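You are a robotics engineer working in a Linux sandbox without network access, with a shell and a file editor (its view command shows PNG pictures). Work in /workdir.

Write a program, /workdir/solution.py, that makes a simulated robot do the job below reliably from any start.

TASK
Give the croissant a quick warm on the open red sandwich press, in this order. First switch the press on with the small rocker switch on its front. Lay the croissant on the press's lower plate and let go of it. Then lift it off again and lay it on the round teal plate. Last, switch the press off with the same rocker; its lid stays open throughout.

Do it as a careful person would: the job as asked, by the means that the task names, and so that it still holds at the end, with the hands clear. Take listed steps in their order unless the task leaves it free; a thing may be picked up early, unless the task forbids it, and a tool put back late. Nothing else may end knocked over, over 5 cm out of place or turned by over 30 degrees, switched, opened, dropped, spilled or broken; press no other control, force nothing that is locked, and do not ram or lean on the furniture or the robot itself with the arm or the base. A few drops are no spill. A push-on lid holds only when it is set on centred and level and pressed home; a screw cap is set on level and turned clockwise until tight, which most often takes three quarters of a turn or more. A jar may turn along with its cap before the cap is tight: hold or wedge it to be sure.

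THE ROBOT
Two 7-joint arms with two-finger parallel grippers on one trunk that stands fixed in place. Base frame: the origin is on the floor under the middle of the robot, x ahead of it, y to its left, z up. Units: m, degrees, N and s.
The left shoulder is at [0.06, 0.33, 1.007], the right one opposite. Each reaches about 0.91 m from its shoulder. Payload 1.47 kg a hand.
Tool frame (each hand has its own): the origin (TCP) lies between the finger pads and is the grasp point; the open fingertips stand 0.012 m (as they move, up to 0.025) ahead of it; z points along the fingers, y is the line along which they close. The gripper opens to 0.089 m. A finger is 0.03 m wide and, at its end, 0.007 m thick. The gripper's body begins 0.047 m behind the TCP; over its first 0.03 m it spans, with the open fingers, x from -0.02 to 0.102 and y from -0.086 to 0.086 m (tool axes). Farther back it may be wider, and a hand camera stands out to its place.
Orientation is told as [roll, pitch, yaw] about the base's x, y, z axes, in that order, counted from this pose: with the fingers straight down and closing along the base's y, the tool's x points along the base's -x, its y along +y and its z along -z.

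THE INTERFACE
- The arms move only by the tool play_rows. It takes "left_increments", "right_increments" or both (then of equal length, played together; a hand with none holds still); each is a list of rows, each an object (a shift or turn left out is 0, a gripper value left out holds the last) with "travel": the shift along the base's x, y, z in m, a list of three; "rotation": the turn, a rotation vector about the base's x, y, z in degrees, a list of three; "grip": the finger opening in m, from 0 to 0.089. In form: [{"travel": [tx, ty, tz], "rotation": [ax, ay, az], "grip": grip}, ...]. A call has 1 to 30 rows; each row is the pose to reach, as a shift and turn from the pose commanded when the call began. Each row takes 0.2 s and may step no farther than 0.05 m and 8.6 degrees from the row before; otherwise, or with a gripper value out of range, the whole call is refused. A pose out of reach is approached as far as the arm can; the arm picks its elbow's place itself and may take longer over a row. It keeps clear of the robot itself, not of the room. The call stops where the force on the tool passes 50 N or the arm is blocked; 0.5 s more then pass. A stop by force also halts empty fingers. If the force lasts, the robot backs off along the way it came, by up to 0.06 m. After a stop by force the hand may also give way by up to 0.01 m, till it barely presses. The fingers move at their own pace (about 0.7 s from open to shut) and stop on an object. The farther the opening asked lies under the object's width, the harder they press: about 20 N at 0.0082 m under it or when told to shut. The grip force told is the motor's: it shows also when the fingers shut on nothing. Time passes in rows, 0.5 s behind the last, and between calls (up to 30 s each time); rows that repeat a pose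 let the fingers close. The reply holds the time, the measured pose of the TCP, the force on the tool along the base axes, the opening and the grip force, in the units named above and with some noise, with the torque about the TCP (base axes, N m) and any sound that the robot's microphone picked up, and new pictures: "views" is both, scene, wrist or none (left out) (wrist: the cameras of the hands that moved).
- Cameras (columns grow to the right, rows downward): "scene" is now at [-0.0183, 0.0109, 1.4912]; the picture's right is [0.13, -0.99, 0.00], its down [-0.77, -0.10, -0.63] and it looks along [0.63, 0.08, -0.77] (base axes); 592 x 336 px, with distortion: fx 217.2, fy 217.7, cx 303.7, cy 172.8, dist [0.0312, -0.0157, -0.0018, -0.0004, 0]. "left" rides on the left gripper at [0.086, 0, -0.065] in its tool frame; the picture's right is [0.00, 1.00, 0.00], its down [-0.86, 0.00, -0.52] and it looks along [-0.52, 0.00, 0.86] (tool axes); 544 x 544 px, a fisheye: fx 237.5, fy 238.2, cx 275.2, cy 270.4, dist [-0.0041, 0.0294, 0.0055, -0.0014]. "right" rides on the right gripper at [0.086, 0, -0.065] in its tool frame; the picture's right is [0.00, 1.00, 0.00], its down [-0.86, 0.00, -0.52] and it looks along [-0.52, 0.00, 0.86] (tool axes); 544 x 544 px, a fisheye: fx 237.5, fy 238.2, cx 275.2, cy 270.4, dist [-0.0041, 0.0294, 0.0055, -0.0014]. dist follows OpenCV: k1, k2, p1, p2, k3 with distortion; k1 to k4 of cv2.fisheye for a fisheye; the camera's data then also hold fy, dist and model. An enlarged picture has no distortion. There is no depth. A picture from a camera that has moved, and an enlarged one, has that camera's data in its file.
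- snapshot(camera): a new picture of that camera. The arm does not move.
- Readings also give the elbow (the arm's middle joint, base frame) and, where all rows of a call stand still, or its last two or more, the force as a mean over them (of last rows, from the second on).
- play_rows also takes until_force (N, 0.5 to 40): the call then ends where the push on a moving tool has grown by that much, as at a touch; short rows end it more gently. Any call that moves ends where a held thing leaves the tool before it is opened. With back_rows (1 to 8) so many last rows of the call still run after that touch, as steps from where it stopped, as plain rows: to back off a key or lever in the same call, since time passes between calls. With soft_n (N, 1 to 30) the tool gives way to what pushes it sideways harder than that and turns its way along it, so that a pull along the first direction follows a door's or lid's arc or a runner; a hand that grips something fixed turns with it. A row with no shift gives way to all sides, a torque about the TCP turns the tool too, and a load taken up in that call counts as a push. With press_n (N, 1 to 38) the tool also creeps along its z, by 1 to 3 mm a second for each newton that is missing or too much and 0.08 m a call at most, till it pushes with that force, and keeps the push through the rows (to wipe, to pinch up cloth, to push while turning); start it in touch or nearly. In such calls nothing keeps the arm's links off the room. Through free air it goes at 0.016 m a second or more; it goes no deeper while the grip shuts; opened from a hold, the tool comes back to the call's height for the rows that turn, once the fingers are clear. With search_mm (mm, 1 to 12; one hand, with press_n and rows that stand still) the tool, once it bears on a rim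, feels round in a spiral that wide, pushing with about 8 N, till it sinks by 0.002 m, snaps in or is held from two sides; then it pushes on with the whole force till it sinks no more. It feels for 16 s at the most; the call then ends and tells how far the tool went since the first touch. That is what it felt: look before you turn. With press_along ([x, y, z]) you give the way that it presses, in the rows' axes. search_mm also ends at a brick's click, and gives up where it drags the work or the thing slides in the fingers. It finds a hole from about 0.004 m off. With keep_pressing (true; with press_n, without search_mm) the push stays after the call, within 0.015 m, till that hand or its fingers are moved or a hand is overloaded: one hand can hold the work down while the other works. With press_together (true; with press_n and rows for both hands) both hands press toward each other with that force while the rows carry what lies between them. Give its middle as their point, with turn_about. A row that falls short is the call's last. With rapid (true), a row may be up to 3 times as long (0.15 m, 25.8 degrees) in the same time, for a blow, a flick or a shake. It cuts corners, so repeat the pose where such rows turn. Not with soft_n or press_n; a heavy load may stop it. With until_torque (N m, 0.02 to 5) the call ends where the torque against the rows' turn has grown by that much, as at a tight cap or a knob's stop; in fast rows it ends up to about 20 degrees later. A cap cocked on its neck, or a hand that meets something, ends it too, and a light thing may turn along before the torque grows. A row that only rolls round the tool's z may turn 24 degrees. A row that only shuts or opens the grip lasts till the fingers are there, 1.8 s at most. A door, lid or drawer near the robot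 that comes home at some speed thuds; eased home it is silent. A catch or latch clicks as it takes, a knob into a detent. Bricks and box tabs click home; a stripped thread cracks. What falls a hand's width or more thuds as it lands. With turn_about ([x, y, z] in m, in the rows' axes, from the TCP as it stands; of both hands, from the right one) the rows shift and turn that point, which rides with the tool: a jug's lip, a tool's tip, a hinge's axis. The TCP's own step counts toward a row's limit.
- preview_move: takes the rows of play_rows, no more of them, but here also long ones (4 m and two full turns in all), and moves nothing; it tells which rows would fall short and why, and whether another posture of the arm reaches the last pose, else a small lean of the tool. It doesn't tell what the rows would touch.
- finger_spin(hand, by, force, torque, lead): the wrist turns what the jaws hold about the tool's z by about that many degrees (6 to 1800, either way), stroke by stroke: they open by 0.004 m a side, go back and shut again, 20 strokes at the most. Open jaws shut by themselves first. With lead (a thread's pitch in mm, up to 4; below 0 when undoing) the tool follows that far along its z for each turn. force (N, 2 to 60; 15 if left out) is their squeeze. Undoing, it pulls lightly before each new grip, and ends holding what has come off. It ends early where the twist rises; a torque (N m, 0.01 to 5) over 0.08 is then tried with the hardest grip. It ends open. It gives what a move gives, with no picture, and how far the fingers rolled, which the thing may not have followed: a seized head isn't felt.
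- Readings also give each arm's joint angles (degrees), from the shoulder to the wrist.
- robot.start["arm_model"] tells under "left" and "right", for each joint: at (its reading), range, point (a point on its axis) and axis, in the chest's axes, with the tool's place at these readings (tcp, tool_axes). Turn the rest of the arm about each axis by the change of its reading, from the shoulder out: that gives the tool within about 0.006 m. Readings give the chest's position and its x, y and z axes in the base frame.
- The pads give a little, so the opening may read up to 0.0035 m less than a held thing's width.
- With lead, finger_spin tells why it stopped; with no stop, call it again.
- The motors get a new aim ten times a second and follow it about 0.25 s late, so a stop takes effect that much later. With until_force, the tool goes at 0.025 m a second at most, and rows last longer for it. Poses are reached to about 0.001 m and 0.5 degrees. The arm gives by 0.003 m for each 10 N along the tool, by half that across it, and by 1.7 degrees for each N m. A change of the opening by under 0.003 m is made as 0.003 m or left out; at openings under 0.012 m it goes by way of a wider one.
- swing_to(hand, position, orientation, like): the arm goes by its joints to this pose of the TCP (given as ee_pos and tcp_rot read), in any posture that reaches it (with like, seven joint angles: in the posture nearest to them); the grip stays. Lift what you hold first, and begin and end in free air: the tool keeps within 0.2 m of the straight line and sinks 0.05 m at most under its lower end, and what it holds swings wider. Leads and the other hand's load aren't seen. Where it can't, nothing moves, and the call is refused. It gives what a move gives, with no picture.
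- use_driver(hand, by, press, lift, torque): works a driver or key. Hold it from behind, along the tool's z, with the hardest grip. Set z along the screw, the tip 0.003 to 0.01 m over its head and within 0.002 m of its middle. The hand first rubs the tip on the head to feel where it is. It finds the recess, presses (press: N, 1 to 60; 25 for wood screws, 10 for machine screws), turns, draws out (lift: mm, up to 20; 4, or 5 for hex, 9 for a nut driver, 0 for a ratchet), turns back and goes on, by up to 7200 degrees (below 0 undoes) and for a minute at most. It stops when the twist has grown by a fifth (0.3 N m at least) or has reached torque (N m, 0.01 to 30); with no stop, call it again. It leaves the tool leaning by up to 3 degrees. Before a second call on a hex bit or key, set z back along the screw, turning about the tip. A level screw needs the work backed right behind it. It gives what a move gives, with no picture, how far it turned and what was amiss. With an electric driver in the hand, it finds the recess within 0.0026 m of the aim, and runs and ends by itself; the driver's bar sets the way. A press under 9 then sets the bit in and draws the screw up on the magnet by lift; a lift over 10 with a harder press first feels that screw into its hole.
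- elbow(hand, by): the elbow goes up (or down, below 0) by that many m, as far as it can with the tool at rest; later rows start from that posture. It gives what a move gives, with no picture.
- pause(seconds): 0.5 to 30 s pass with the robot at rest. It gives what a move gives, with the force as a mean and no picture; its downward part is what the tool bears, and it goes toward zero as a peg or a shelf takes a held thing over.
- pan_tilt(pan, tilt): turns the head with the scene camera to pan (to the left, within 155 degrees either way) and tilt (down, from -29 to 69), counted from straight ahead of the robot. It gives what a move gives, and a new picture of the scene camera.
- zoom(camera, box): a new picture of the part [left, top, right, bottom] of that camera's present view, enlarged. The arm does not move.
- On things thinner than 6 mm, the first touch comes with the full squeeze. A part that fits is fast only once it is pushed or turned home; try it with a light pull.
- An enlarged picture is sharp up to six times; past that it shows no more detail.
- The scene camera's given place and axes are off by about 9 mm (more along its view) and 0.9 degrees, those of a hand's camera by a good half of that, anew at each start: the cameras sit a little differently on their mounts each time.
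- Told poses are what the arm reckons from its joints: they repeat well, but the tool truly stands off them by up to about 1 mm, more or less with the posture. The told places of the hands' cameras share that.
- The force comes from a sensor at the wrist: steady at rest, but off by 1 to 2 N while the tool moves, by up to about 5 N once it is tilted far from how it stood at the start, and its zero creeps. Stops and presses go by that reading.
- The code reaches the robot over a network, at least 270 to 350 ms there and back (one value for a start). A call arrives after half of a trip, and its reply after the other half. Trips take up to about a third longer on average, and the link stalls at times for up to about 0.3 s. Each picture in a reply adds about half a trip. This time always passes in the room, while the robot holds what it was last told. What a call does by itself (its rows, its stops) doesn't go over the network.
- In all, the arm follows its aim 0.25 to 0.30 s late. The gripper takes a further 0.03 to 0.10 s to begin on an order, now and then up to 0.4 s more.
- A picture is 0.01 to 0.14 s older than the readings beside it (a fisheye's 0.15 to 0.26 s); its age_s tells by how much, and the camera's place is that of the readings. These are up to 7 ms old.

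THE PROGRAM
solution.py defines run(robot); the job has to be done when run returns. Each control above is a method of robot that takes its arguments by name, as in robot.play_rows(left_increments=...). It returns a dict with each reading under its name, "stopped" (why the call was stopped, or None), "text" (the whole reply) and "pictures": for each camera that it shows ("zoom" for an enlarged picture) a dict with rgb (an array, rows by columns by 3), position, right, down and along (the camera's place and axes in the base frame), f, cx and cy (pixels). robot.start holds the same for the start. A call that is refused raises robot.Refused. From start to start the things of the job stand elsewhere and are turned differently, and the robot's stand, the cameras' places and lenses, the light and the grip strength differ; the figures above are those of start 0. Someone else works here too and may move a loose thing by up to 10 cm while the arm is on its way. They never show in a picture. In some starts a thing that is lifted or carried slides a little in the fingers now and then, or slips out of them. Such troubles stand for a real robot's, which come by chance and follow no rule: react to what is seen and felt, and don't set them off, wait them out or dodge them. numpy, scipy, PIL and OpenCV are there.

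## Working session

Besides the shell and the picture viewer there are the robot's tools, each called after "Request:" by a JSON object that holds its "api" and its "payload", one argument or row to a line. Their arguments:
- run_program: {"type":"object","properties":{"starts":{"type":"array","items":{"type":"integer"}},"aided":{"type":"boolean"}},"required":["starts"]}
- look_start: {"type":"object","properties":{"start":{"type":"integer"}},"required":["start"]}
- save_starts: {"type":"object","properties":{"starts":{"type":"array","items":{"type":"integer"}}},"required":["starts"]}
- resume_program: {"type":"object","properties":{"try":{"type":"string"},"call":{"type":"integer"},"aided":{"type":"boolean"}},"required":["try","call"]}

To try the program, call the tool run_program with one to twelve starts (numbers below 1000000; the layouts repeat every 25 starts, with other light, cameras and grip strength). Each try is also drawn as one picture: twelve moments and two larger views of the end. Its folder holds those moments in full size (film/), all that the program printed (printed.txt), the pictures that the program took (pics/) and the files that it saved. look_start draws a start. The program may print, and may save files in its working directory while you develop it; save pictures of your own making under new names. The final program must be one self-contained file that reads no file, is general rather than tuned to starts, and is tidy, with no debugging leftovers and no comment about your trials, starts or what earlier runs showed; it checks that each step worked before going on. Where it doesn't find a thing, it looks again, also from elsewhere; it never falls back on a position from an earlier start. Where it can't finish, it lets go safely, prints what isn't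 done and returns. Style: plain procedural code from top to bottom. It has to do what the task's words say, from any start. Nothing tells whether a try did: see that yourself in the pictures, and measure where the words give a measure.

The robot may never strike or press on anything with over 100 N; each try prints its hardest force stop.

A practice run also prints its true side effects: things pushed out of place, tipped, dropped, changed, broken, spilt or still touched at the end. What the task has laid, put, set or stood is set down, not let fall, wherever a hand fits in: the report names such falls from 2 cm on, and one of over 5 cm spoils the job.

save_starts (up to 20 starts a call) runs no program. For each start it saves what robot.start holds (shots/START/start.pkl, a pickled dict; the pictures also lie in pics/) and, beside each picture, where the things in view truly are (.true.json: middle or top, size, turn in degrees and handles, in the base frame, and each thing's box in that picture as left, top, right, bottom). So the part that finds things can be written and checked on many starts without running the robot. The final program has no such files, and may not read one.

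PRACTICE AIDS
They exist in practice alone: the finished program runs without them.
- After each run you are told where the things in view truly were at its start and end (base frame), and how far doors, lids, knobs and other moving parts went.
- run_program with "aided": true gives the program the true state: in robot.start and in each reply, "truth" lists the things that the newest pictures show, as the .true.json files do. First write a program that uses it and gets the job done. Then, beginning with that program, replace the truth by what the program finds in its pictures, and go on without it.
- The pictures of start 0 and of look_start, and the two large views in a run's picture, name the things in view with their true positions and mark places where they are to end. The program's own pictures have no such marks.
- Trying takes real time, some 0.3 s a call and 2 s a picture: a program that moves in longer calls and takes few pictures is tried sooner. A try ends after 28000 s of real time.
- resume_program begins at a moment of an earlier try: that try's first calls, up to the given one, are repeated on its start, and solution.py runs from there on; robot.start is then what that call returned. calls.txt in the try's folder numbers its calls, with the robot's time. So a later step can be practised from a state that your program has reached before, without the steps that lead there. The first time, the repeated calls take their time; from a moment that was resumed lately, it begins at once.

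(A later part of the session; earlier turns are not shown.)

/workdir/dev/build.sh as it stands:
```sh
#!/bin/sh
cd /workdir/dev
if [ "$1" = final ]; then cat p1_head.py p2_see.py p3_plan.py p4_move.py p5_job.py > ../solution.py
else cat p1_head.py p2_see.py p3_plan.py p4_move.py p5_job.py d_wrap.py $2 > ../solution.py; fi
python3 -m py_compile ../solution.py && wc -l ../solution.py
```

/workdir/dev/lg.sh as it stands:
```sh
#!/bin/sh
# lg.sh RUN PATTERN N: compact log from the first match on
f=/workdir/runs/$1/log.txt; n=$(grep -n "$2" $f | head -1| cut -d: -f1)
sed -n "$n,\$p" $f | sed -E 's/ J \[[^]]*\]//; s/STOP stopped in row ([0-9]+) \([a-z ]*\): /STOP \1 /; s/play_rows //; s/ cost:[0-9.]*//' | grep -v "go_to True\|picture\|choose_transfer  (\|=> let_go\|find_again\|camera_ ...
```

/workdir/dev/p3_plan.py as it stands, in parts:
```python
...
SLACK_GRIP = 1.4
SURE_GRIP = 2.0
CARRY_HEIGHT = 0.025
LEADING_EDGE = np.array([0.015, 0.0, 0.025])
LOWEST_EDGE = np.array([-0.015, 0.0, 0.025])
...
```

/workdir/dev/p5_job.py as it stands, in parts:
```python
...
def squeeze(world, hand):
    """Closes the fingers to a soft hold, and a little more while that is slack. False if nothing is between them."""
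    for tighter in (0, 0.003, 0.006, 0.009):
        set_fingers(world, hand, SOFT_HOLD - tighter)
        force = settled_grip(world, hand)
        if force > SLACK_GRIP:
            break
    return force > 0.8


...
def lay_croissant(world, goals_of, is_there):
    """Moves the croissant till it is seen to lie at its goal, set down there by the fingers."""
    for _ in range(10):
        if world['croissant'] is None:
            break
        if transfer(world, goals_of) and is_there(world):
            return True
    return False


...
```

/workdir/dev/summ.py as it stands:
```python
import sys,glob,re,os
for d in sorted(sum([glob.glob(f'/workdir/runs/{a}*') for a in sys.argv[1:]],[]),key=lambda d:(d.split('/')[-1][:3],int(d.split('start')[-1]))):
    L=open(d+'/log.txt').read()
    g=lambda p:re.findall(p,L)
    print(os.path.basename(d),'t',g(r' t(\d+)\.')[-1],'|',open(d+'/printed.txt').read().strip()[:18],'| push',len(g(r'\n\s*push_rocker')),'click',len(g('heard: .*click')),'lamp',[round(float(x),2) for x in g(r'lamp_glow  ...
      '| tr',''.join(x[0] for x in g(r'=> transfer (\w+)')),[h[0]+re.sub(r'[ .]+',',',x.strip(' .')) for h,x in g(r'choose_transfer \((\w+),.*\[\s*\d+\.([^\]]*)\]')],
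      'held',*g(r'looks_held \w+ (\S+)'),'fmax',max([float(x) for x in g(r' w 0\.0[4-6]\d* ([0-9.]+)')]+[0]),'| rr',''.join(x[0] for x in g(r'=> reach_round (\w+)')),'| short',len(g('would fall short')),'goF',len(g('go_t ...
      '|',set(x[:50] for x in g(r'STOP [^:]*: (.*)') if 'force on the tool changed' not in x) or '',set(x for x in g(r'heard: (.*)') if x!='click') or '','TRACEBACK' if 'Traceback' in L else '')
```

```bash
cd /workdir/dev && python3 - <<'E'
def rep(f,a,b):
    s=open(f).read(); assert s.count(a)==1,(f,a); open(f,'w').write(s.replace(a,b))
rep('p5_job.py','''    """Closes the fingers to a soft hold, and a little more while that is slack. False if nothing is between them."""
''','''    """Closes the fingers to a soft hold; if that is slack, on by small steps. False if nothing is between them."""
''')
rep('p5_job.py','''        if force > SLACK_GRIP:
''','''        if force > (SURE_GRIP if tighter else SLACK_GRIP):
''')
rep('p5_job.py','''    for _ in range(10):
        if world['croissant'] is None:
''','''    for _ in range(MOST_GOES):
        if world['croissant'] is None:
''')
rep('p3_plan.py','''SURE_GRIP = 2.0
''','''SURE_GRIP = 2.0
MOST_GOES = 15
''')
E
./build.sh dev
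```

```text
1248 ../solution.py
```

Request:
{"api": "run_program", "payload": {
  "starts": [609,634,659,624,630,633,637,642,645,649,651,654],
  "aided": false
}}

```text
start 609: the program ran to its end; ended at 219 s after 104 calls; force stops 0; side effects: none; picture: runs/041_start609/film.png
truly, at the start (base frame, m): sandwich press switch middle [0.699, -0.16, 0.928], turned to -7.0 degrees (shut -7.0, open 7.0); croissant middle [0.608, -0.339, 0.927], turned 143.0 degrees; second sandwich press plate top [0.819, -0.05, 0.958], turned -90.0 degrees; teal plate middle [0.664, 0.234, 0.908], turned 75.0 degrees
truly, at the end (base frame, m): sandwich press switch middle [0.699, -0.16, 0.928], turned to -7.0 degrees (shut -7.0, open 7.0); croissant middle [0.664, 0.234, 0.933], turned 171.0 degrees; second sandwich press plate top [0.819, -0.05, 0.958], turned -90.0 degrees; teal plate middle [0.664, 0.234, 0.908], turned 75.0 degrees; toaster browning dial middle [0.671, 0.42, 0.938], turned to 100.0 degrees (shut 0.0, open 250.0); toaster cancel button middle [0.675, 0.48, 0.938], slid to -0.0 (shut 0.0, open 0.002); mini oven door middle [0.697, -0.661, 1.043], turned to -0.0 degrees (shut 0.0, open 88.0); toaster lever middle [0.781, 0.45, 1.026], slid to -0.0 (shut 0.0, open 0.076)
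truly, parts that move: sandwich press switch turns from -7 (shut) to 7 (open) degrees: -7 at the start, -7 to 7 on the way, -7 at the end; toaster browning dial turns from 0 (shut) to 250 (open) degrees: 100 at the start, 100 to 100 on the way, 100 at the end; toaster lever slides from 0 (shut) to 76 (open) mm: -0 at the start, -0 to -0 on the way, -0 at the end; mini oven door turns from 0 (shut) to 88 (open) degrees: -0 at the start, -0 to -0 on the way, -0 at the end; toaster cancel button slides from 0 (shut) to 2 (open) mm: -0 at the start, -0 to -0 on the way, -0 at the end; sandwich press plate turns from 0 (shut) to 100 (open) degrees: 100 at the start, 100 to 100 on the way, 100 at the end; utensil drawer slides from 0 (shut) to 420 (open) mm: 0 at the start, 0 to 0 on the way, 0 at the end; napkin drawer slides from 0 (shut) to 420 (open) mm: -0 at the start, -0 to -0 on the way, -0 at the end
The croissant was warmed and lies on the teal plate; the press is off.

start 634: the program ran to its end; ended at 203 s after 100 calls; force stops 0; side effects: none; picture: runs/041_start634/film.png
truly, at the start (base frame, m): sandwich press switch middle [0.699, -0.16, 0.928], turned to -7.0 degrees (shut -7.0, open 7.0); croissant middle [0.608, -0.339, 0.927], turned 143.0 degrees; second sandwich press plate top [0.819, -0.05, 0.958], turned -90.0 degrees; teal plate middle [0.664, 0.234, 0.908], turned 75.0 degrees
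truly, at the end (base frame, m): sandwich press switch middle [0.699, -0.16, 0.928], turned to -7.0 degrees (shut -7.0, open 7.0); croissant middle [0.659, 0.235, 0.933], turned -140.0 degrees; second sandwich press plate top [0.819, -0.05, 0.958], turned -90.0 degrees; teal plate middle [0.664, 0.234, 0.908], turned 75.0 degrees; toaster browning dial middle [0.671, 0.42, 0.938], turned to 100.0 degrees (shut 0.0, open 250.0); toaster cancel button middle [0.675, 0.48, 0.938], slid to -0.0 (shut 0.0, open 0.002); mini oven door middle [0.697, -0.661, 1.043], turned to -0.0 degrees (shut 0.0, open 88.0); toaster lever middle [0.781, 0.45, 1.026], slid to -0.0 (shut 0.0, open 0.076)
truly, parts that move: sandwich press switch turns from -7 (shut) to 7 (open) degrees: -7 at the start, -7 to 7 on the way, -7 at the end; toaster browning dial turns from 0 (shut) to 250 (open) degrees: 100 at the start, 100 to 100 on the way, 100 at the end; toaster cancel button slides from 0 (shut) to 2 (open) mm: -0 at the start, -0 to -0 on the way, -0 at the end; toaster lever slides from 0 (shut) to 76 (open) mm: -0 at the start, -0 to -0 on the way, -0 at the end; mini oven door turns from 0 (shut) to 88 (open) degrees: -0 at the start, -0 to -0 on the way, -0 at the end; sandwich press plate turns from 0 (shut) to 100 (open) degrees: 100 at the start, 100 to 100 on the way, 100 at the end; utensil drawer slides from 0 (shut) to 420 (open) mm: 0 at the start, 0 to 0 on the way, 0 at the end; napkin drawer slides from 0 (shut) to 420 (open) mm: -0 at the start, -0 to -0 on the way, -0 at the end
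The croissant was warmed and lies on the teal plate; the press is off.

start 659: the program ran to its end; ended at 199 s after 96 calls; force stops 0; side effects: none; picture: runs/041_start659/film.png
truly, at the start (base frame, m): sandwich press switch middle [0.699, -0.16, 0.928], turned to -7.0 degrees (shut -7.0, open 7.0); croissant middle [0.608, -0.339, 0.927], turned 143.0 degrees; second sandwich press plate top [0.819, -0.05, 0.958], turned -90.0 degrees; teal plate middle [0.664, 0.234, 0.908], turned 75.0 degrees
truly, at the end (base frame, m): sandwich press switch middle [0.699, -0.16, 0.928], turned to -7.0 degrees (shut -7.0, open 7.0); croissant middle [0.664, 0.228, 0.933], turned -140.0 degrees; second sandwich press plate top [0.819, -0.05, 0.958], turned -90.0 degrees; teal plate middle [0.664, 0.234, 0.908], turned 75.0 degrees; toaster browning dial middle [0.671, 0.42, 0.938], turned to 100.0 degrees (shut 0.0, open 250.0); toaster cancel button middle [0.675, 0.48, 0.938], slid to -0.0 (shut 0.0, open 0.002); mini oven door middle [0.697, -0.661, 1.043], turned to -0.0 degrees (shut 0.0, open 88.0); toaster lever middle [0.781, 0.45, 1.026], slid to -0.0 (shut 0.0, open 0.076)
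truly, parts that move: sandwich press switch turns from -7 (shut) to 7 (open) degrees: -7 at the start, -7 to 7 on the way, -7 at the end; toaster browning dial turns from 0 (shut) to 250 (open) degrees: 100 at the start, 100 to 100 on the way, 100 at the end; toaster cancel button slides from 0 (shut) to 2 (open) mm: -0 at the start, -0 to -0 on the way, -0 at the end; toaster lever slides from 0 (shut) to 76 (open) mm: -0 at the start, -0 to -0 on the way, -0 at the end; mini oven door turns from 0 (shut) to 88 (open) degrees: -0 at the start, -0 to -0 on the way, -0 at the end; sandwich press plate turns from 0 (shut) to 100 (open) degrees: 100 at the start, 100 to 100 on the way, 100 at the end; utensil drawer slides from 0 (shut) to 420 (open) mm: 0 at the start, 0 to 0 on the way, 0 at the end; napkin drawer slides from 0 (shut) to 420 (open) mm: -0 at the start, -0 to -0 on the way, -0 at the end
The croissant was warmed and lies on the teal plate; the press is off.

start 624: the program ran to its end; ended at 172 s after 89 calls; force stops 0; side effects: none; picture: runs/041_start624/film.png
truly, at the start (base frame, m): sandwich press switch middle [0.749, -0.21, 0.928], turned to -7.0 degrees (shut -7.0, open 7.0); croissant middle [0.723, -0.364, 0.927], turned -73.0 degrees; second sandwich press plate top [0.869, -0.1, 0.958], turned -90.0 degrees; teal plate middle [0.654, 0.184, 0.908], turned -75.0 degrees
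truly, at the end (base frame, m): sandwich press switch middle [0.749, -0.21, 0.928], turned to -7.0 degrees (shut -7.0, open 7.0); croissant middle [0.653, 0.181, 0.933], turned 29.0 degrees; second sandwich press plate top [0.869, -0.1, 0.958], turned -90.0 degrees; teal plate middle [0.654, 0.184, 0.908], turned -75.0 degrees; toaster browning dial middle [0.721, 0.37, 0.938], turned to 100.0 degrees (shut 0.0, open 250.0); toaster cancel button middle [0.725, 0.43, 0.938], slid to -0.0 (shut 0.0, open 0.002)
truly, parts that move: sandwich press switch turns from -7 (shut) to 7 (open) degrees: -7 at the start, -7 to 7 on the way, -7 at the end; toaster browning dial turns from 0 (shut) to 250 (open) degrees: 100 at the start, 100 to 100 on the way, 100 at the end; toaster cancel button slides from 0 (shut) to 2 (open) mm: -0 at the start, -0 to -0 on the way, -0 at the end; toaster lever slides from 0 (shut) to 76 (open) mm: -0 at the start, -0 to -0 on the way, -0 at the end; sandwich press plate turns from 0 (shut) to 100 (open) degrees: 100 at the start, 100 to 100 on the way, 100 at the end; mini oven door turns from 0 (shut) to 88 (open) degrees: -0 at the start, -0 to -0 on the way, -0 at the end; utensil drawer slides from 0 (shut) to 420 (open) mm: 0 at the start, 0 to 0 on the way, 0 at the end; napkin drawer slides from 0 (shut) to 420 (open) mm: -0 at the start, -0 to -0 on the way, -0 at the end
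The croissant was warmed and lies on the teal plate; the press is off.

start 630: the program ran to its end; ended at 207 s after 102 calls; force stops 0; side effects: none; picture: runs/041_start630/film.png
truly, at the start (base frame, m): sandwich press switch middle [0.643, 0.346, 0.928], turned to -7.0 degrees (shut -7.0, open 7.0); croissant middle [0.755, 0.147, 0.927], turned 79.0 degrees; second sandwich press plate top [0.65, 0.508, 0.958], turned -45.0 degrees; teal plate middle [0.438, 0.705, 0.908], turned 46.0 degrees; toaster browning dial middle [0.213, 0.736, 0.938], turned to 100.0 degrees (shut 0.0, open 250.0); sandwich press middle [0.662, 0.52, 0.934], turned -45.0 degrees; toaster cancel button middle [0.173, 0.781, 0.938], slid to -0.0 (shut 0.0, open 0.002); toaster middle [0.291, 0.857, 0.995], turned -45.0 degrees
truly, at the end (base frame, m): sandwich press switch middle [0.643, 0.346, 0.928], turned to -7.0 degrees (shut -7.0, open 7.0); croissant middle [0.446, 0.705, 0.933], turned -119.0 degrees; second sandwich press plate top [0.65, 0.508, 0.958], turned -45.0 degrees; teal plate middle [0.438, 0.705, 0.908], turned 46.0 degrees; sandwich press middle [0.662, 0.52, 0.934], turned -45.0 degrees
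truly, parts that move: sandwich press switch turns from -7 (shut) to 7 (open) degrees: -7 at the start, -7 to 7 on the way, -7 at the end; toaster browning dial turns from 0 (shut) to 250 (open) degrees: 100 at the start, 100 to 100 on the way, 100 at the end; toaster cancel button slides from 0 (shut) to 2 (open) mm: -0 at the start, -0 to -0 on the way, -0 at the end; sandwich press plate turns from 0 (shut) to 100 (open) degrees: 100 at the start, 100 to 100 on the way, 100 at the end; mini oven door turns from 0 (shut) to 88 (open) degrees: -0 at the start, -0 to -0 on the way, -0 at the end; utensil drawer slides from 0 (shut) to 420 (open) mm: 0 at the start, 0 to 0 on the way, 0 at the end; napkin drawer slides from 0 (shut) to 420 (open) mm: -0 at the start, -0 to -0 on the way, -0 at the end
The croissant was warmed and lies on the teal plate; the press is off.

start 633: the program ran to its end; ended at 185 s after 90 calls; force stops 0; side effects: none; picture: runs/041_start633/film.png
truly, at the start (base frame, m): sandwich press switch middle [0.699, -0.16, 0.928], turned to -7.0 degrees (shut -7.0, open 7.0); croissant middle [0.641, -0.514, 0.927], turned -104.0 degrees; second sandwich press plate top [0.819, -0.05, 0.958], turned -90.0 degrees; teal plate middle [0.702, 0.239, 0.908], turned -176.0 degrees
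truly, at the end (base frame, m): sandwich press switch middle [0.699, -0.16, 0.928], turned to -7.0 degrees (shut -7.0, open 7.0); croissant middle [0.701, 0.242, 0.933], turned -139.0 degrees; second sandwich press plate top [0.819, -0.05, 0.958], turned -90.0 degrees; teal plate middle [0.702, 0.239, 0.908], turned -176.0 degrees; toaster browning dial middle [0.671, 0.42, 0.938], turned to 100.0 degrees (shut 0.0, open 250.0); toaster cancel button middle [0.675, 0.48, 0.938], slid to -0.0 (shut 0.0, open 0.002); mini oven door middle [0.697, -0.661, 1.043], turned to -0.0 degrees (shut 0.0, open 88.0); toaster lever middle [0.781, 0.45, 1.026], slid to -0.0 (shut 0.0, open 0.076)
truly, parts that move: sandwich press switch turns from -7 (shut) to 7 (open) degrees: -7 at the start, -7 to 7 on the way, -7 at the end; toaster browning dial turns from 0 (shut) to 250 (open) degrees: 100 at the start, 100 to 100 on the way, 100 at the end; toaster cancel button slides from 0 (shut) to 2 (open) mm: -0 at the start, -0 to -0 on the way, -0 at the end; toaster lever slides from 0 (shut) to 76 (open) mm: -0 at the start, -0 to -0 on the way, -0 at the end; mini oven door turns from 0 (shut) to 88 (open) degrees: -0 at the start, -0 to -0 on the way, -0 at the end; sandwich press plate turns from 0 (shut) to 100 (open) degrees: 100 at the start, 100 to 100 on the way, 100 at the end; utensil drawer slides from 0 (shut) to 420 (open) mm: 0 at the start, 0 to 0 on the way, 0 at the end; napkin drawer slides from 0 (shut) to 420 (open) mm: -0 at the start, -0 to -0 on the way, -0 at the end
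The croissant was warmed and lies on the teal plate; the press is off.

start 637: the program ran to its end; ended at 213 s after 108 calls; force stops 0; side effects: none; picture: runs/041_start637/film.png
truly, at the start (base frame, m): sandwich press switch middle [0.699, -0.16, 0.928], turned to -7.0 degrees (shut -7.0, open 7.0); croissant middle [0.55, -0.503, 0.927], turned -116.0 degrees; second sandwich press plate top [0.819, -0.05, 0.958], turned -90.0 degrees; teal plate middle [0.71, 0.23, 0.908], turned 97.0 degrees
truly, at the end (base frame, m): sandwich press switch middle [0.699, -0.16, 0.928], turned to -7.0 degrees (shut -7.0, open 7.0); croissant middle [0.71, 0.233, 0.933], turned -140.0 degrees; second sandwich press plate top [0.819, -0.05, 0.958], turned -90.0 degrees; teal plate middle [0.71, 0.23, 0.908], turned 97.0 degrees; toaster browning dial middle [0.671, 0.42, 0.938], turned to 100.0 degrees (shut 0.0, open 250.0); toaster cancel button middle [0.675, 0.48, 0.938], slid to -0.0 (shut 0.0, open 0.002); mini oven door middle [0.697, -0.661, 1.043], turned to -0.0 degrees (shut 0.0, open 88.0); toaster lever middle [0.781, 0.45, 1.026], slid to -0.0 (shut 0.0, open 0.076)
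truly, parts that move: sandwich press switch turns from -7 (shut) to 7 (open) degrees: -7 at the start, -7 to 7 on the way, -7 at the end; toaster browning dial turns from 0 (shut) to 250 (open) degrees: 100 at the start, 100 to 100 on the way, 100 at the end; toaster lever slides from 0 (shut) to 76 (open) mm: -0 at the start, -0 to -0 on the way, -0 at the end; mini oven door turns from 0 (shut) to 88 (open) degrees: -0 at the start, -0 to -0 on the way, -0 at the end; toaster cancel button slides from 0 (shut) to 2 (open) mm: -0 at the start, -0 to -0 on the way, -0 at the end; sandwich press plate turns from 0 (shut) to 100 (open) degrees: 100 at the start, 100 to 100 on the way, 100 at the end; utensil drawer slides from 0 (shut) to 420 (open) mm: 0 at the start, 0 to 0 on the way, 0 at the end; mini oven timer dial turns from 0 (shut) to 270 (open) degrees: 0 at the start, 0 to 0 on the way, 0 at the end
The croissant was warmed and lies on the teal plate; the press is off.

start 642: the program ran to its end; ended at 198 s after 96 calls; force stops 0; side effects: none; picture: runs/041_start642/film.png
truly, at the start (base frame, m): sandwich press switch middle [0.749, -0.21, 0.928], turned to -7.0 degrees (shut -7.0, open 7.0); croissant middle [0.64, -0.24, 0.927], turned -106.0 degrees; second sandwich press plate top [0.869, -0.1, 0.958], turned -90.0 degrees; teal plate middle [0.878, 0.184, 0.908], turned 86.0 degrees
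truly, at the end (base frame, m): sandwich press switch middle [0.749, -0.21, 0.928], turned to -7.0 degrees (shut -7.0, open 7.0); croissant middle [0.877, 0.18, 0.933], turned -170.0 degrees; second sandwich press plate top [0.869, -0.1, 0.958], turned -90.0 degrees; teal plate middle [0.878, 0.184, 0.908], turned 86.0 degrees; toaster browning dial middle [0.721, 0.37, 0.938], turned to 100.0 degrees (shut 0.0, open 250.0); toaster cancel button middle [0.725, 0.43, 0.938], slid to -0.0 (shut 0.0, open 0.002)
truly, parts that move: sandwich press switch turns from -7 (shut) to 7 (open) degrees: -7 at the start, -7 to 7 on the way, -7 at the end; toaster browning dial turns from 0 (shut) to 250 (open) degrees: 100 at the start, 100 to 100 on the way, 100 at the end; toaster cancel button slides from 0 (shut) to 2 (open) mm: -0 at the start, -0 to -0 on the way, -0 at the end; toaster lever slides from 0 (shut) to 76 (open) mm: -0 at the start, -0 to -0 on the way, -0 at the end; sandwich press plate turns from 0 (shut) to 100 (open) degrees: 100 at the start, 100 to 100 on the way, 100 at the end; napkin drawer slides from 0 (shut) to 420 (open) mm: -0 at the start, -0 to -0 on the way, -0 at the end
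The croissant was warmed and lies on the teal plate; the press is off.

start 645: the program ran to its end; ended at 277 s after 135 calls; force stops 0; side effects: none; picture: runs/041_start645/film.png
truly, at the start (base frame, m): sandwich press switch middle [0.699, -0.11, 0.928], turned to -7.0 degrees (shut -7.0, open 7.0); croissant middle [0.614, -0.371, 0.927], turned -58.0 degrees; second sandwich press plate top [0.819, 0.0, 0.958], turned -90.0 degrees; teal plate middle [0.734, 0.289, 0.908], turned 173.0 degrees
truly, at the end (base frame, m): sandwich press switch middle [0.699, -0.11, 0.928], turned to -7.0 degrees (shut -7.0, open 7.0); croissant middle [0.729, 0.304, 0.935], turned 21.0 degrees; second sandwich press plate top [0.819, 0.0, 0.958], turned -90.0 degrees; teal plate middle [0.728, 0.304, 0.908], turned 156.0 degrees; toaster browning dial middle [0.671, 0.47, 0.938], turned to 100.0 degrees (shut 0.0, open 250.0); mini oven door middle [0.697, -0.611, 1.043], turned to -0.0 degrees (shut 0.0, open 88.0); toaster cancel button middle [0.675, 0.53, 0.938], slid to -0.0 (shut 0.0, open 0.002)
truly, parts that move: sandwich press switch turns from -7 (shut) to 7 (open) degrees: -7 at the start, -7 to 7 on the way, -7 at the end; toaster browning dial turns from 0 (shut) to 250 (open) degrees: 100 at the start, 100 to 100 on the way, 100 at the end; mini oven door turns from 0 (shut) to 88 (open) degrees: -0 at the start, -0 to -0 on the way, -0 at the end; toaster cancel button slides from 0 (shut) to 2 (open) mm: -0 at the start, -0 to -0 on the way, -0 at the end; sandwich press plate turns from 0 (shut) to 100 (open) degrees: 100 at the start, 100 to 100 on the way, 100 at the end; toaster lever slides from 0 (shut) to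 76 (open) mm: -0 at the start, -0 to -0 on the way, -0 at the end; utensil drawer slides from 0 (shut) to 420 (open) mm: 0 at the start, 0 to 0 on the way, 0 at the end; napkin drawer slides from 0 (shut) to 420 (open) mm: -0 at the start, -0 to -0 on the way, -0 at the end
The croissant was warmed and lies on the teal plate; the press is off.

start 649: the program ran to its end; ended at 183 s after 89 calls; force stops 0; side effects: none; picture: runs/041_start649/film.png
truly, at the start (base frame, m): sandwich press switch middle [0.749, -0.21, 0.928], turned to -7.0 degrees (shut -7.0, open 7.0); croissant middle [0.723, -0.364, 0.927], turned -73.0 degrees; second sandwich press plate top [0.869, -0.1, 0.958], turned -90.0 degrees; teal plate middle [0.654, 0.184, 0.908], turned -75.0 degrees
truly, at the end (base frame, m): sandwich press switch middle [0.749, -0.21, 0.928], turned to -7.0 degrees (shut -7.0, open 7.0); croissant middle [0.648, 0.179, 0.933], turned 28.0 degrees; second sandwich press plate top [0.869, -0.1, 0.958], turned -90.0 degrees; teal plate middle [0.654, 0.184, 0.908], turned -75.0 degrees; toaster browning dial middle [0.721, 0.37, 0.938], turned to 100.0 degrees (shut 0.0, open 250.0); toaster cancel button middle [0.725, 0.43, 0.938], slid to -0.0 (shut 0.0, open 0.002)
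truly, parts that move: sandwich press switch turns from -7 (shut) to 7 (open) degrees: -7 at the start, -7 to 7 on the way, -7 at the end; toaster browning dial turns from 0 (shut) to 250 (open) degrees: 100 at the start, 100 to 100 on the way, 100 at the end; toaster cancel button slides from 0 (shut) to 2 (open) mm: -0 at the start, -0 to -0 on the way, -0 at the end; toaster lever slides from 0 (shut) to 76 (open) mm: -0 at the start, -0 to -0 on the way, -0 at the end; sandwich press plate turns from 0 (shut) to 100 (open) degrees: 100 at the start, 100 to 100 on the way, 100 at the end; mini oven door turns from 0 (shut) to 88 (open) degrees: -0 at the start, -0 to -0 on the way, -0 at the end; utensil drawer slides from 0 (shut) to 420 (open) mm: 0 at the start, 0 to 0 on the way, 0 at the end; napkin drawer slides from 0 (shut) to 420 (open) mm: -0 at the start, -0 to -0 on the way, -0 at the end
The croissant was warmed and lies on the teal plate; the press is off.

start 651: the program ran to its end; ended at 174 s after 89 calls; force stops 0; side effects: none; picture: runs/041_start651/film.png
truly, at the start (base frame, m): sandwich press switch middle [0.699, -0.16, 0.928], turned to -7.0 degrees (shut -7.0, open 7.0); croissant middle [0.795, -0.418, 0.927], turned 19.0 degrees; second sandwich press plate top [0.819, -0.05, 0.958], turned -90.0 degrees; teal plate middle [0.708, 0.237, 0.908], turned 10.0 degrees
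truly, at the end (base frame, m): sandwich press switch middle [0.699, -0.16, 0.928], turned to -7.0 degrees (shut -7.0, open 7.0); croissant middle [0.705, 0.232, 0.933], turned 39.0 degrees; second sandwich press plate top [0.819, -0.05, 0.958], turned -90.0 degrees; teal plate middle [0.708, 0.237, 0.908], turned 10.0 degrees; toaster browning dial middle [0.671, 0.42, 0.938], turned to 100.0 degrees (shut 0.0, open 250.0); toaster cancel button middle [0.675, 0.48, 0.938], slid to -0.0 (shut 0.0, open 0.002); mini oven door middle [0.697, -0.661, 1.043], turned to -0.0 degrees (shut 0.0, open 88.0); toaster lever middle [0.781, 0.45, 1.026], slid to -0.0 (shut 0.0, open 0.076)
truly, parts that move: sandwich press switch turns from -7 (shut) to 7 (open) degrees: -7 at the start, -7 to 7 on the way, -7 at the end; toaster browning dial turns from 0 (shut) to 250 (open) degrees: 100 at the start, 100 to 100 on the way, 100 at the end; toaster cancel button slides from 0 (shut) to 2 (open) mm: -0 at the start, -0 to -0 on the way, -0 at the end; toaster lever slides from 0 (shut) to 76 (open) mm: -0 at the start, -0 to -0 on the way, -0 at the end; mini oven door turns from 0 (shut) to 88 (open) degrees: -0 at the start, -0 to -0 on the way, -0 at the end; sandwich press plate turns from 0 (shut) to 100 (open) degrees: 100 at the start, 100 to 100 on the way, 100 at the end; utensil drawer slides from 0 (shut) to 420 (open) mm: 0 at the start, 0 to 0 on the way, 0 at the end; napkin drawer slides from 0 (shut) to 420 (open) mm: -0 at the start, -0 to -0 on the way, -0 at the end
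The croissant was warmed and lies on the teal plate; the press is off.

start 654: the program ran to its end; ended at 197 s after 95 calls; force stops 0; side effects: none; picture: runs/041_start654/film.png
truly, at the start (base frame, m): sandwich press switch middle [0.699, -0.16, 0.928], turned to -7.0 degrees (shut -7.0, open 7.0); croissant middle [0.845, -0.263, 0.927], turned 1.0 degrees; second sandwich press plate top [0.819, -0.05, 0.958], turned -90.0 degrees; teal plate middle [0.777, 0.244, 0.908], turned -173.0 degrees
truly, at the end (base frame, m): sandwich press switch middle [0.699, -0.16, 0.928], turned to -7.0 degrees (shut -7.0, open 7.0); croissant middle [0.781, 0.238, 0.933], turned 9.0 degrees; second sandwich press plate top [0.819, -0.05, 0.958], turned -90.0 degrees; teal plate middle [0.777, 0.244, 0.908], turned -173.0 degrees; toaster browning dial middle [0.672, 0.42, 0.938], turned to 100.0 degrees (shut 0.0, open 250.0); toaster cancel button middle [0.675, 0.48, 0.938], slid to -0.0 (shut 0.0, open 0.002); mini oven door middle [0.697, -0.661, 1.043], turned to -0.0 degrees (shut 0.0, open 88.0); toaster lever middle [0.781, 0.45, 1.026], slid to -0.0 (shut 0.0, open 0.076)
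truly, parts that move: sandwich press switch turns from -7 (shut) to 7 (open) degrees: -7 at the start, -7 to 7 on the way, -7 at the end; toaster browning dial turns from 0 (shut) to 250 (open) degrees: 100 at the start, 100 to 100 on the way, 100 at the end; toaster lever slides from 0 (shut) to 76 (open) mm: -0 at the start, -0 to -0 on the way, -0 at the end; mini oven door turns from 0 (shut) to 88 (open) degrees: -0 at the start, -0 to -0 on the way, -0 at the end; sandwich press plate turns from 0 (shut) to 100 (open) degrees: 100 at the start, 100 to 100 on the way, 100 at the end; toaster cancel button slides from 0 (shut) to 2 (open) mm: -0 at the start, -0 to -0 on the way, -0 at the end; napkin drawer slides from 0 (shut) to 420 (open) mm: -0 at the start, -0 to -0 on the way, -0 at the end
The croissant was warmed and lies on the teal plate; the press is off.
```

```bash
cd /workdir/dev && python3 summ.py 041 | cut -c1-300; ./lg.sh 041_start645 "plate_goals on_plate" 110 | grep -v "^transfer\|find_press\|find_rocker" | cut -c1-160
```

```text
041_start609 t 218 | The croissant was  | push 2 click 2 lamp [0.52, 0.01] | tr TFT ['r42,0,0', 'r42,0,0', 'l49,0,0'] held 0.99 0.98 fmax 5.3 | rr TFT | short 0 goF 0 ref 0 surv 1 regoal 0 |   
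041_start624 t 171 | The croissant was  | push 2 click 2 lamp [0.43, 0.01] | tr TT ['r42,0,0', 'r42,0,0'] held 0.99 0.99 fmax 3.9 | rr TT | short 0 goF 0 ref 0 surv 1 regoal 0 |   
041_start630 t 206 | The croissant was  | push 2 click 2 lamp [0.37, 0.01] | tr TT ['l15,10,0', 'l35,0,0'] held 0.98 0.95 0.83 0.83 0.98 fmax 4.0 | rr TT | short 0 goF 0 ref 0 surv 1 regoal 1 | {'the held thing left the tool; the commanded pose i'}  
041_start633 t 185 | The croissant was  | push 2 click 2 lamp [0.56, 0.03] | tr TT ['r42,-20,-10', 'r49,0,0'] held 0.98 0.98 fmax 4.2 | rr TT | short 0 goF 0 ref 0 surv 1 regoal 0 |   
041_start634 t 202 | The croissant was  | push 2 click 2 lamp [0.43, 0.01] | tr TT ['r42,0,0', 'r42,0,0'] held 0.99 0.99 fmax 3.9 | rr TT | short 0 goF 0 ref 1 surv 1 regoal 1 | {'the held thing left the tool; the commanded pose i'}  
041_start637 t 213 | The croissant was  | push 2 click 2 lamp [0.49, 0.02] | tr FTT ['r42,0,0', 'r42,-10,0', 'r49,0,0'] held 0.96 0.98 fmax 3.5 | rr FTT | short 0 goF 0 ref 0 surv 2 regoal 0 |   
041_start642 t 198 | The croissant was  | push 2 click 2 lamp [0.37, 0.02] | tr TT ['r49,10,0', 'l55,0,0'] held 0.97 0.98 fmax 3.4 | rr TT | short 0 goF 0 ref 0 surv 1 regoal 0 |   
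041_start645 t 276 | The croissant was  | push 2 click 2 lamp [0.54, 0.03] | tr TFFT ['r42,0,0', 'l42,0,0', 'l42,0,0'] held 0.99 0.99 0.72 0.72 0.72 0.72 0.99 fmax 4.1 | rr TTT | short 0 goF 0 ref 0 surv 1 regoal 0 | {'the held thing left the tool; the commanded pose i'}  
041_start649 t 183 | The croissant was  | push 2 click 2 lamp [0.37, 0.01] | tr TT ['r42,0,0', 'r42,0,0'] held 0.97 0.98 fmax 4.1 | rr TT | short 0 goF 0 ref 0 surv 1 regoal 0 |   
041_start651 t 174 | The croissant was  | push 2 click 2 lamp [0.37, 0.01] | tr TT ['r15,-27,0', 'r49,0,0'] held 0.94 0.98 fmax 3.3 | rr TT | short 0 goF 0 ref 0 surv 1 regoal 0 |   
041_start654 t 197 | The croissant was  | push 2 click 2 lamp [0.41, 0.01] | tr TT ['r35,10,0', 'l49,0,0'] held 0.98 0.99 fmax 4.8 | rr TT | short 0 goF 0 ref 0 surv 1 regoal 0 |   
041_start659 t 198 | The croissant was  | push 2 click 2 lamp [0.38, 0.01] | tr TT ['r42,0,0', 'r42,0,0'] held 0.99 0.99 fmax 3.8 | rr TT | short 0 goF 0 ref 1 surv 1 regoal 0 |   
lay_croissant  plate_goals on_plate
#53 t110.0 right n24 <[0.38, -0.42, 1.2195] [5, -45, -180]> F [2.2, 1.0, -0.9] w 0.0888 0.1  
#54 t115.7 swing_to right n0 <[0.3803, -0.4197, 1.2204] [5, -45, 180]> F [2.2, 0.9, -1.0] w 0.0888 0.1  
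=> choose_transfer (left,94,<[0.7353, 0.2866, 0.933] [10, 0, 0]>) [ 0. 42.  0.  0.] 
#57 t122.9 left n24 <[0.7708, -0.0009, 1.0564] [0, -42, -180]> F [-0.7, -0.4, -0.2] w 0.0888 0.0  
find_croissant {frame:<[0.7959, -0.0008, 0.9851] [0, 0, 0]> fit:1}  
#59 t127.4 left n9 <[0.7798, -0.0004, 1.031] [0, -42, -180]> F [-0.1, -0.1, 0.1] w 0.0888 0.0  
track_croissant {frame:<[0.7964, -0.0012, 0.9852] [0, 0, 0]> fit:0.9919}  
#61 t131.4 left n13 <[0.7857, -0.0013, 1.0128] [0, -42, 180]> F [-0.3, -0.4, 0.0] w 0.0888 0.0  
track_croissant {frame:<[0.7971, -0.0013, 0.9853] [1, 0, 0]> fit:0.9854}  
#63 t135.7 left n14 <[0.7928, -0.0014, 0.9928] [1, -42, -180]> F [-0.3, -0.2, -0.1] w 0.0888 0.1  
track_croissant {frame:<[0.797, -0.0013, 0.9853] [1, 0, 0]> fit:0.8399}  
=> reach_round True  
#65 t137.8 left n1 <[0.7926, -0.0013, 0.9947] [1, -42, -180]> F [-0.5, 0.0, 2.4] w 0.0572 3.8  
#66 t139.2 pause left 0.0576 3.3 [-0.27, 0.11, 2.52] 
=> squeeze True  
#68 t141.8 left n6 <[0.7923, -0.002, 1.0189] [1, -42, -180]> F [-0.5, 0.0, -0.6] w 0.0572 3.6  
looks_held True 0.99 
=> lift True  
carry_to  left 94 <[0.7353, 0.2866, 0.933] [10, 0, 0]> plate_goals
#70 t145.2 left n22 <[0.7625, 0.1386, 1.0166] [5, -42, -180]> F [0.1, 0.1, 1.4] w 0.0568 1.6  STOP 10 the held thing left the tool; the commanded pose is now th
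looks_held False 0.72 
=> carry_to None  
looks_held False 0.72 
looks_held False 0.72 
looks_held False 0.72 
=> set_down False  
#75 t148.8 left n1 <[0.7624, 0.1388, 1.0169] [5, -42, -180]> F [-0.3, -0.7, -0.1] w 0.0884 0.4  
#76 t151.5 left n9 <[0.7433, 0.137, 1.0792] [5, -42, -180]> F [-0.5, -0.6, -0.3] w 0.0884 0.0  
find_croissant {frame:<[0.7732, 0.1842, 0.9355] [173, -22, 0]> fit:0.4416}  
=> transfer False  
=> choose_transfer None  
=> choose_transfer None  
draw_forward 
#79 t154.5 left n2 <[0.7511, 0.1842, 1.0899] [0, -35, 180]> F [-0.7, -0.5, -0.1] w 0.0884 0.1  
find_croissant {frame:<[0.7749, 0.1834, 0.9364] [170, -23, 0]> fit:0.4824}  
#81 t157.2 left n1 <[0.7512, 0.1842, 1.0898] [0, -35, 180]> F [-0.4, -0.6, 0.0] w 0.0 21.0  
#83 t159.8 left n3 <[0.8062, 0.1832, 1.0477] [-1, -35, -180]> F [-0.3, -0.3, 0.0] w 0.0 21.0  
#84 t166.3 left n28 <[0.8061, 0.1832, 1.0063] [-1, -35, -180]> F [0.0, -0.7, 0.1] w 0.0 20.7  
#85 t172.2 left n28 <[0.8061, 0.1838, 0.9742] [-1, -35, -180]> F [-0.8, -1.1, -0.1] w 0.0 21.1  STOP 25 the force on the tool changed by as much as was asked; t
#86 t173.5 left n8 <[0.8063, 0.1831, 0.9743] [-1, -35, -180]> F [-0.6, -0.7, 0.4] w 0.0 21.8  STOP 2 the force on the tool changed by as much as was asked; the 
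#87 t175.1 left n8 <[0.8062, 0.1829, 0.9743] [-1, -35, -180]> F [-0.3, -0.7, 0.2] w 0.0 21.3  STOP 3 the force on the tool changed by as much as was asked; the 
#88 t176.6 left n8 <[0.8062, 0.1835, 0.9741] [0, -35, 180]> F [-0.5, -0.5, 0.6] w 0.0 20.8  STOP 3 the force on the tool changed by as much as was asked; the co
#89 t183.9 left n28 <[0.7224, 0.1837, 0.9735] [0, -35, 180]> F [0.1, -0.4, 1.0] w 0.0 21.6  
#90 t189.8 left n25 <[0.6478, 0.1855, 0.9733] [0, -35, 180]> F [-0.1, -0.7, 0.2] w 0.0 20.9  
#91 t193.8 left n11 <[0.6477, 0.185, 1.0535] [0, -35, 180]> F [-0.3, -0.5, -0.3] w 0.0 21.0  
#92 t195.5 left n1 <[0.6477, 0.1851, 1.0534] [0, -35, 180]> F [-0.4, -0.5, -0.2] w 0.0888 0.1  
find_croissant {frame:<[0.6131, 0.1765, 0.927] [-167, 0, 0]> fit:0.9932}  
=> draw_forward True  
=> transfer False  
=> choose_transfer (left,94,<[0.7296, 0.3049, 0.933] [20, 0, 0]>) [ 0. 42.  0.  0.] 
#96 t199.1 left n4 <[0.5905, 0.1716, 0.9973] [13, -42, 180]> F [-0.1, -0.6, -0.2] w 0.0888 0.1  
find_croissant {frame:<[0.6118, 0.1755, 0.927] [-167, 0, 0]> fit:0.9853}  
#98 t202.7 left n9 <[0.596, 0.1715, 0.9741] [13, -42, 180]> F [-0.4, -0.3, 0.0] w 0.0888 0.0  
track_croissant {frame:<[0.612, 0.1753, 0.9269] [13, 0, 0]> fit:0.981}  
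#100 t207.0 left n14 <[0.6015, 0.1731, 0.9549] [13, -42, 180]> F [-0.6, -0.8, 0.0] w 0.0888 0.0  
track_croissant {frame:<[0.6122, 0.1753, 0.9268] [13, 0, 0]> fit:0.9852}  
#102 t211.3 left n14 <[0.6077, 0.1741, 0.9346] [13, -42, 180]> F [-0.4, -0.9, 0.1] w 0.0888 0.1  
track_croissant {frame:<[0.611, 0.175, 0.9268] [13, 0, 0]> fit:0.8733}  
=> reach_round True  
#104 t213.4 left n1 <[0.6075, 0.174, 0.9355] [13, -42, 180]> F [-0.7, -1.1, 2.3] w 0.0572 4.1  
#105 t214.8 pause left 0.0572 3.3 [-0.5, -1.13, 2.3] 
=> squeeze True  
#107 t217.4 left n6 <[0.608, 0.1749, 0.9596] [13, -42, 180]> F [-0.3, -0.8, -0.8] w 0.0572 2.7  
looks_held True 0.99 
=> lift True  
carry_to  left 94 <[0.7296, 0.3049, 0.933] [20, 0, 0]> plate_goals
#109 t221.4 left n13 <[0.7249, 0.3026, 0.9663] [20, -42, -180]> F [-0.1, -0.9, -0.5] w 0.0572 3.0  
=> carry_to None  
#111 t226.7 left n18 <[0.7244, 0.3028, 0.9412] [20, -42, -180]> F [-0.2, -0.6, -0.2] w 0.0572 2.6  STOP 18 the force on the tool changed by as much as was asked
=> set_down True  
#112 t228.2 left n1 <[0.7243, 0.3028, 0.9411] [20, -42, -180]> F [-0.4, -0.6, -0.4] w 0.0888 0.1  
#113 t230.9 left n9 <[0.7076, 0.2957, 1.003] [20, -42, -180]> F [-0.3, -0.6, -0.2] w 0.0888 0.1  
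find_croissant {frame:<[0.7299, 0.305, 0.933] [-159, 0, 0]> fit:1}  
=> transfer True  
=> lay_croissant True  (4.2s)
switch_press  on=False
inspect_press  right -0.08975
#116 t236.6 left n17 <[0.379, 0.42, 1.2204] [-5, -45, -180]> F [-1.0, -0.3, -0.3] w 0.0888 0.1  
#117 t237.8 swing_to left n0 <[0.3797, 0.4199, 1.22] [-5, -45, -180]> F [0.0, -0.3, -0.5] w 0.0888 0.0  
#119 t242.8 right n18 <[0.5773, -0.0881, 1.0401] [-1, -40, -180]> F [1.5, 0.9, -1.0] w 0.0888 0.0  
find_croissant {frame:<[0.7289, 0.3039, 0.933] [23, 0, 0]> fit:0.9316}  
=> inspect_press pic  
push_rocker  right (0,25) [-0.131, -0.1095, 0.935] 12
#121 t245.7 right n1 <[0.5771, -0.0882, 1.0402] [-1, -40, -180]> F [1.5, 1.0, -0.8] w 0.0 22.7  
#123 t248.0 right n4 <[0.6622, -0.1101, 1.0162] [-1, -25, 180]> F [1.5, 0.4, -0.7] w 0.0 23.2  
#124 t254.5 right n28 <[0.6619, -0.1092, 0.9608] [-1, -25, 180]> F [1.2, 0.5, -0.7] w 0.0 23.1  
#125 t256.4 right n5 <[0.6622, -0.1098, 0.9509] [0, -25, 180]> F [0.9, 0.6, -0.3] w 0.0 22.9  
#126 t262.1 right n26 <[0.6672, -0.1093, 0.952] [0, -25, -180]> F [1.0, 0.7, -0.8] w 0.0 22.9   heard: click
#127 t263.4 right n2 <[0.6612, -0.11, 0.9514] [-1, -26, -180]> F [0.5, 0.4, -0.8] w 0.0 22.8  
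#128 t265.9 right n7 <[0.6618, -0.1088, 1.0161] [-1, -25, -180]> F [1.2, 0.4, -0.7] w 0.0 22.7  
=> push_rocker None  
inspect_press  right -0.0895
#129 t267.6 right n1 <[0.6619, -0.1087, 1.0161] [-1, -25, -180]> F [1.0, 0.3, -0.7] w 0.0888 0.0  
#131 t269.6 right n4 <[0.5774, -0.0894, 1.0398] [-1, -40, 180]> F [1.6, 0.7, -1.0] w 0.0888 0.1  
find_croissant {frame:<[0.73, 0.3051, 0.933] [-157, 0, 0]> fit:0.8833}  
=> inspect_press pic  
lamp_glow 0.03364873  
=> switch_press True  
#134 t275.6 right n18 <[0.3794, -0.4195, 1.2197] [5, -45, -180]> F [1.6, 0.9, -1.2] w 0.0888 0.0  
#135 t276.7 swing_to right n0 <[0.3796, -0.4204, 1.22] [5, -45, -180]> F [2.1, 1.1, -1.3] w 0.0888 0.0  
```

```bash
cd /workdir/runs && grep -h REFUSED 041*/log.txt | cut -c1-260; for f in 030*/log.txt 039*/log.txt 041*/log.txt; do python3 - $f <<'E'
import sys,re,numpy as np
L=open(sys.argv[1]).read().split('\n'); last=None
for l in L:
    m=re.search(r'n(\d+) <\[([^\]]*)\]',l)
    if not m: continue
    p=np.array(eval(m[2]))
    if 'left the tool' in l: print(sys.argv[1][:12],'n',m[1],'row',re.search(r'in row (\d+)',l)[1],'from',last,'at',p,'dist %.3f'%np.linalg.norm(p-last), re.search(r' w (\S+ \S+)',l)[1])
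    last=p
E
done
```

```text
      #53 swing_to REFUSED it found no way there; nothing moved
      #53 swing_to REFUSED it found no way there; nothing moved
030_start300 n 26 row 16 from [ 0.5669 -0.2644  0.9603] at [ 0.699  -0.1178  1.0197] dist 0.206 0.0556 0.0
030_start301 n 25 row 21 from [ 0.7922 -0.4143  0.9643] at [ 0.7872 -0.139   1.0243] dist 0.282 0.0569 2.8
030_start305 n 27 row 10 from [0.7571 0.1484 0.9619] at [0.7239 0.2537 1.0202] dist 0.125 0.0561 0.1
030_start305 n 21 row 13 from [0.6449 0.5014 1.0184] at [0.5105 0.6271 1.0137] dist 0.184 0.0561 0.1
030_start305 n 28 row 8 from [0.4792 0.3451 0.9596] at [0.4661 0.4221 1.0183] dist 0.098 0.0561 0.0
030_start308 n 28 row 7 from [ 0.6352 -0.5208  0.9622] at [ 0.6046 -0.4255  0.9638] dist 0.100 0.0564 1.1
039_start512 n 28 row 8 from [ 0.5463 -0.5088  0.9608] at [ 0.5977 -0.4196  0.9607] dist 0.103 0.0555 0.1
039_start520 n 28 row 21 from [ 0.6112 -0.3683  0.9604] at [ 0.6174 -0.0937  1.0193] dist 0.281 0.0561 0.0
039_start521 n 1 row 1 from [ 0.8579 -0.0821  0.9947] at [ 0.8571 -0.0826  0.9949] dist 0.001 0.0568 11.1
041_start630 n 27 row 4 from [0.7521 0.1489 0.9614] at [0.7367 0.1989 0.9617] dist 0.052 0.057 1.8
041_start634 n 24 row 17 from [ 0.8095 -0.0494  1.0178] at [0.699  0.1564 1.0032] dist 0.234 0.0572 2.8
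041_start645 n 22 row 10 from [ 0.7923 -0.002   1.0189] at [0.7625 0.1386 1.0166] dist 0.144 0.0568 1.6
```

```bash
cd /workdir/dev && ./lg.sh 041_start630 "plate_goals on_plate" 60 | sed -n '/=> squeeze/,/=> lay_croissant/p' | cut -c1-170; echo ------; grep -B6 -A12 "left the tool" ../runs/041_start634/log.txt | sed -E 's/ J \[[^]]*\]//; s/^ *//' | cut -c1-170
```

```text
=> squeeze True  
#77 t150.7 left n6 <[0.645, 0.5008, 1.0181] [-1, -35, -180]> F [0.3, -0.5, -0.2] w 0.057 3.2  
looks_held True 0.98 
=> lift True  
carry_to  left 73 <[0.4457, 0.7053, 0.933] [60, 0, 0]> plate_goals
#79 t157.0 left n24 <[0.4451, 0.7024, 0.9651] [60, -35, 180]> F [-0.1, -0.1, -0.9] w 0.057 3.2  
=> carry_to None  
#81 t162.2 left n18 <[0.4448, 0.7022, 0.9416] [60, -35, 180]> F [-0.1, -0.2, -0.6] w 0.057 3.7  STOP 18 the force on the tool changed by as much as was asked; the command
=> set_down True  
#82 t163.7 left n1 <[0.4449, 0.7023, 0.9418] [60, -35, 180]> F [0.2, -0.1, -0.2] w 0.0888 0.1  
#83 t166.4 left n9 <[0.4364, 0.6891, 1.0052] [60, -35, 180]> F [-0.2, -0.2, -0.2] w 0.0888 0.0  
find_croissant {frame:<[0.4459, 0.7047, 0.9329] [61, 0, 0]> fit:1}  
=> transfer True  
=> lay_croissant True  
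------
lift  right
#67 t131.6 play_rows right n6 <[0.8095, -0.0494, 1.0178] [11, -42, 180]> F [0.5, 0.7, 0.0] w 0.0572 2.8  
#68 picture right
looks_held True 0.99 
=> lift True  
carry_to  right 241 <[0.6629, 0.234, 0.933] [-140, 0, 0]> plate_goals
#69 t136.3 play_rows right n24 <[0.699, 0.1564, 1.0032] [32, -42, 180]> F [0.4, 0.4, -0.2] w 0.0572 2.8  STOP stopped in row 17 (right hand): the held thing left the tool
#70 picture right
find_plate {middle:[0.6634, 0.231, 0.906] fit:0.5556}  
choose_goal  right 241 ([36..<[0.6634, 0.231, 0.933] [-10, 0, 0]>],arr)
=> choose_goal <[0.6634, 0.231, 0.933] [-140, 0, 0]>  
#72 t140.0 play_rows right n8 <[0.6594, 0.2284, 0.9665] [40, -42, 180]> F [0.3, 0.5, 0.0] w 0.0572 3.0  
#73 picture right
find_plate {middle:[0.662, 0.2318, 0.906] fit:0.4861}  
=> carry_to None  
set_down  right 241
#74 t144.4 play_rows right n19 <[0.6604, 0.2288, 0.949] [40, -42, 180]> F [0.3, 0.3, 0.5] w 0.0572 2.7  STOP stopped in row 15 (right hand): the force on the tool changed
#75 t146.2 play_rows right n7 <[0.6596, 0.2278, 0.9475] [40, -42, 180]> F [0.7, 0.6, 0.6] w 0.0572 3.2  STOP stopped in row 5 (right hand): the force on the tool changed 
=> set_down True  
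```

```bash
cd /workdir/dev && ./build.sh final && awk 'length>120{print FNR": "$0}' ../solution.py; grep -c -i -E "truth|open\(|pickle|log" ../solution.py; md5sum ../solution.py; cp ../solution.py final_candidate.py
```

```text
1159 ../solution.py
4
1ca4ee3b30049bc21e9744abb2bfac34  ../solution.py
```

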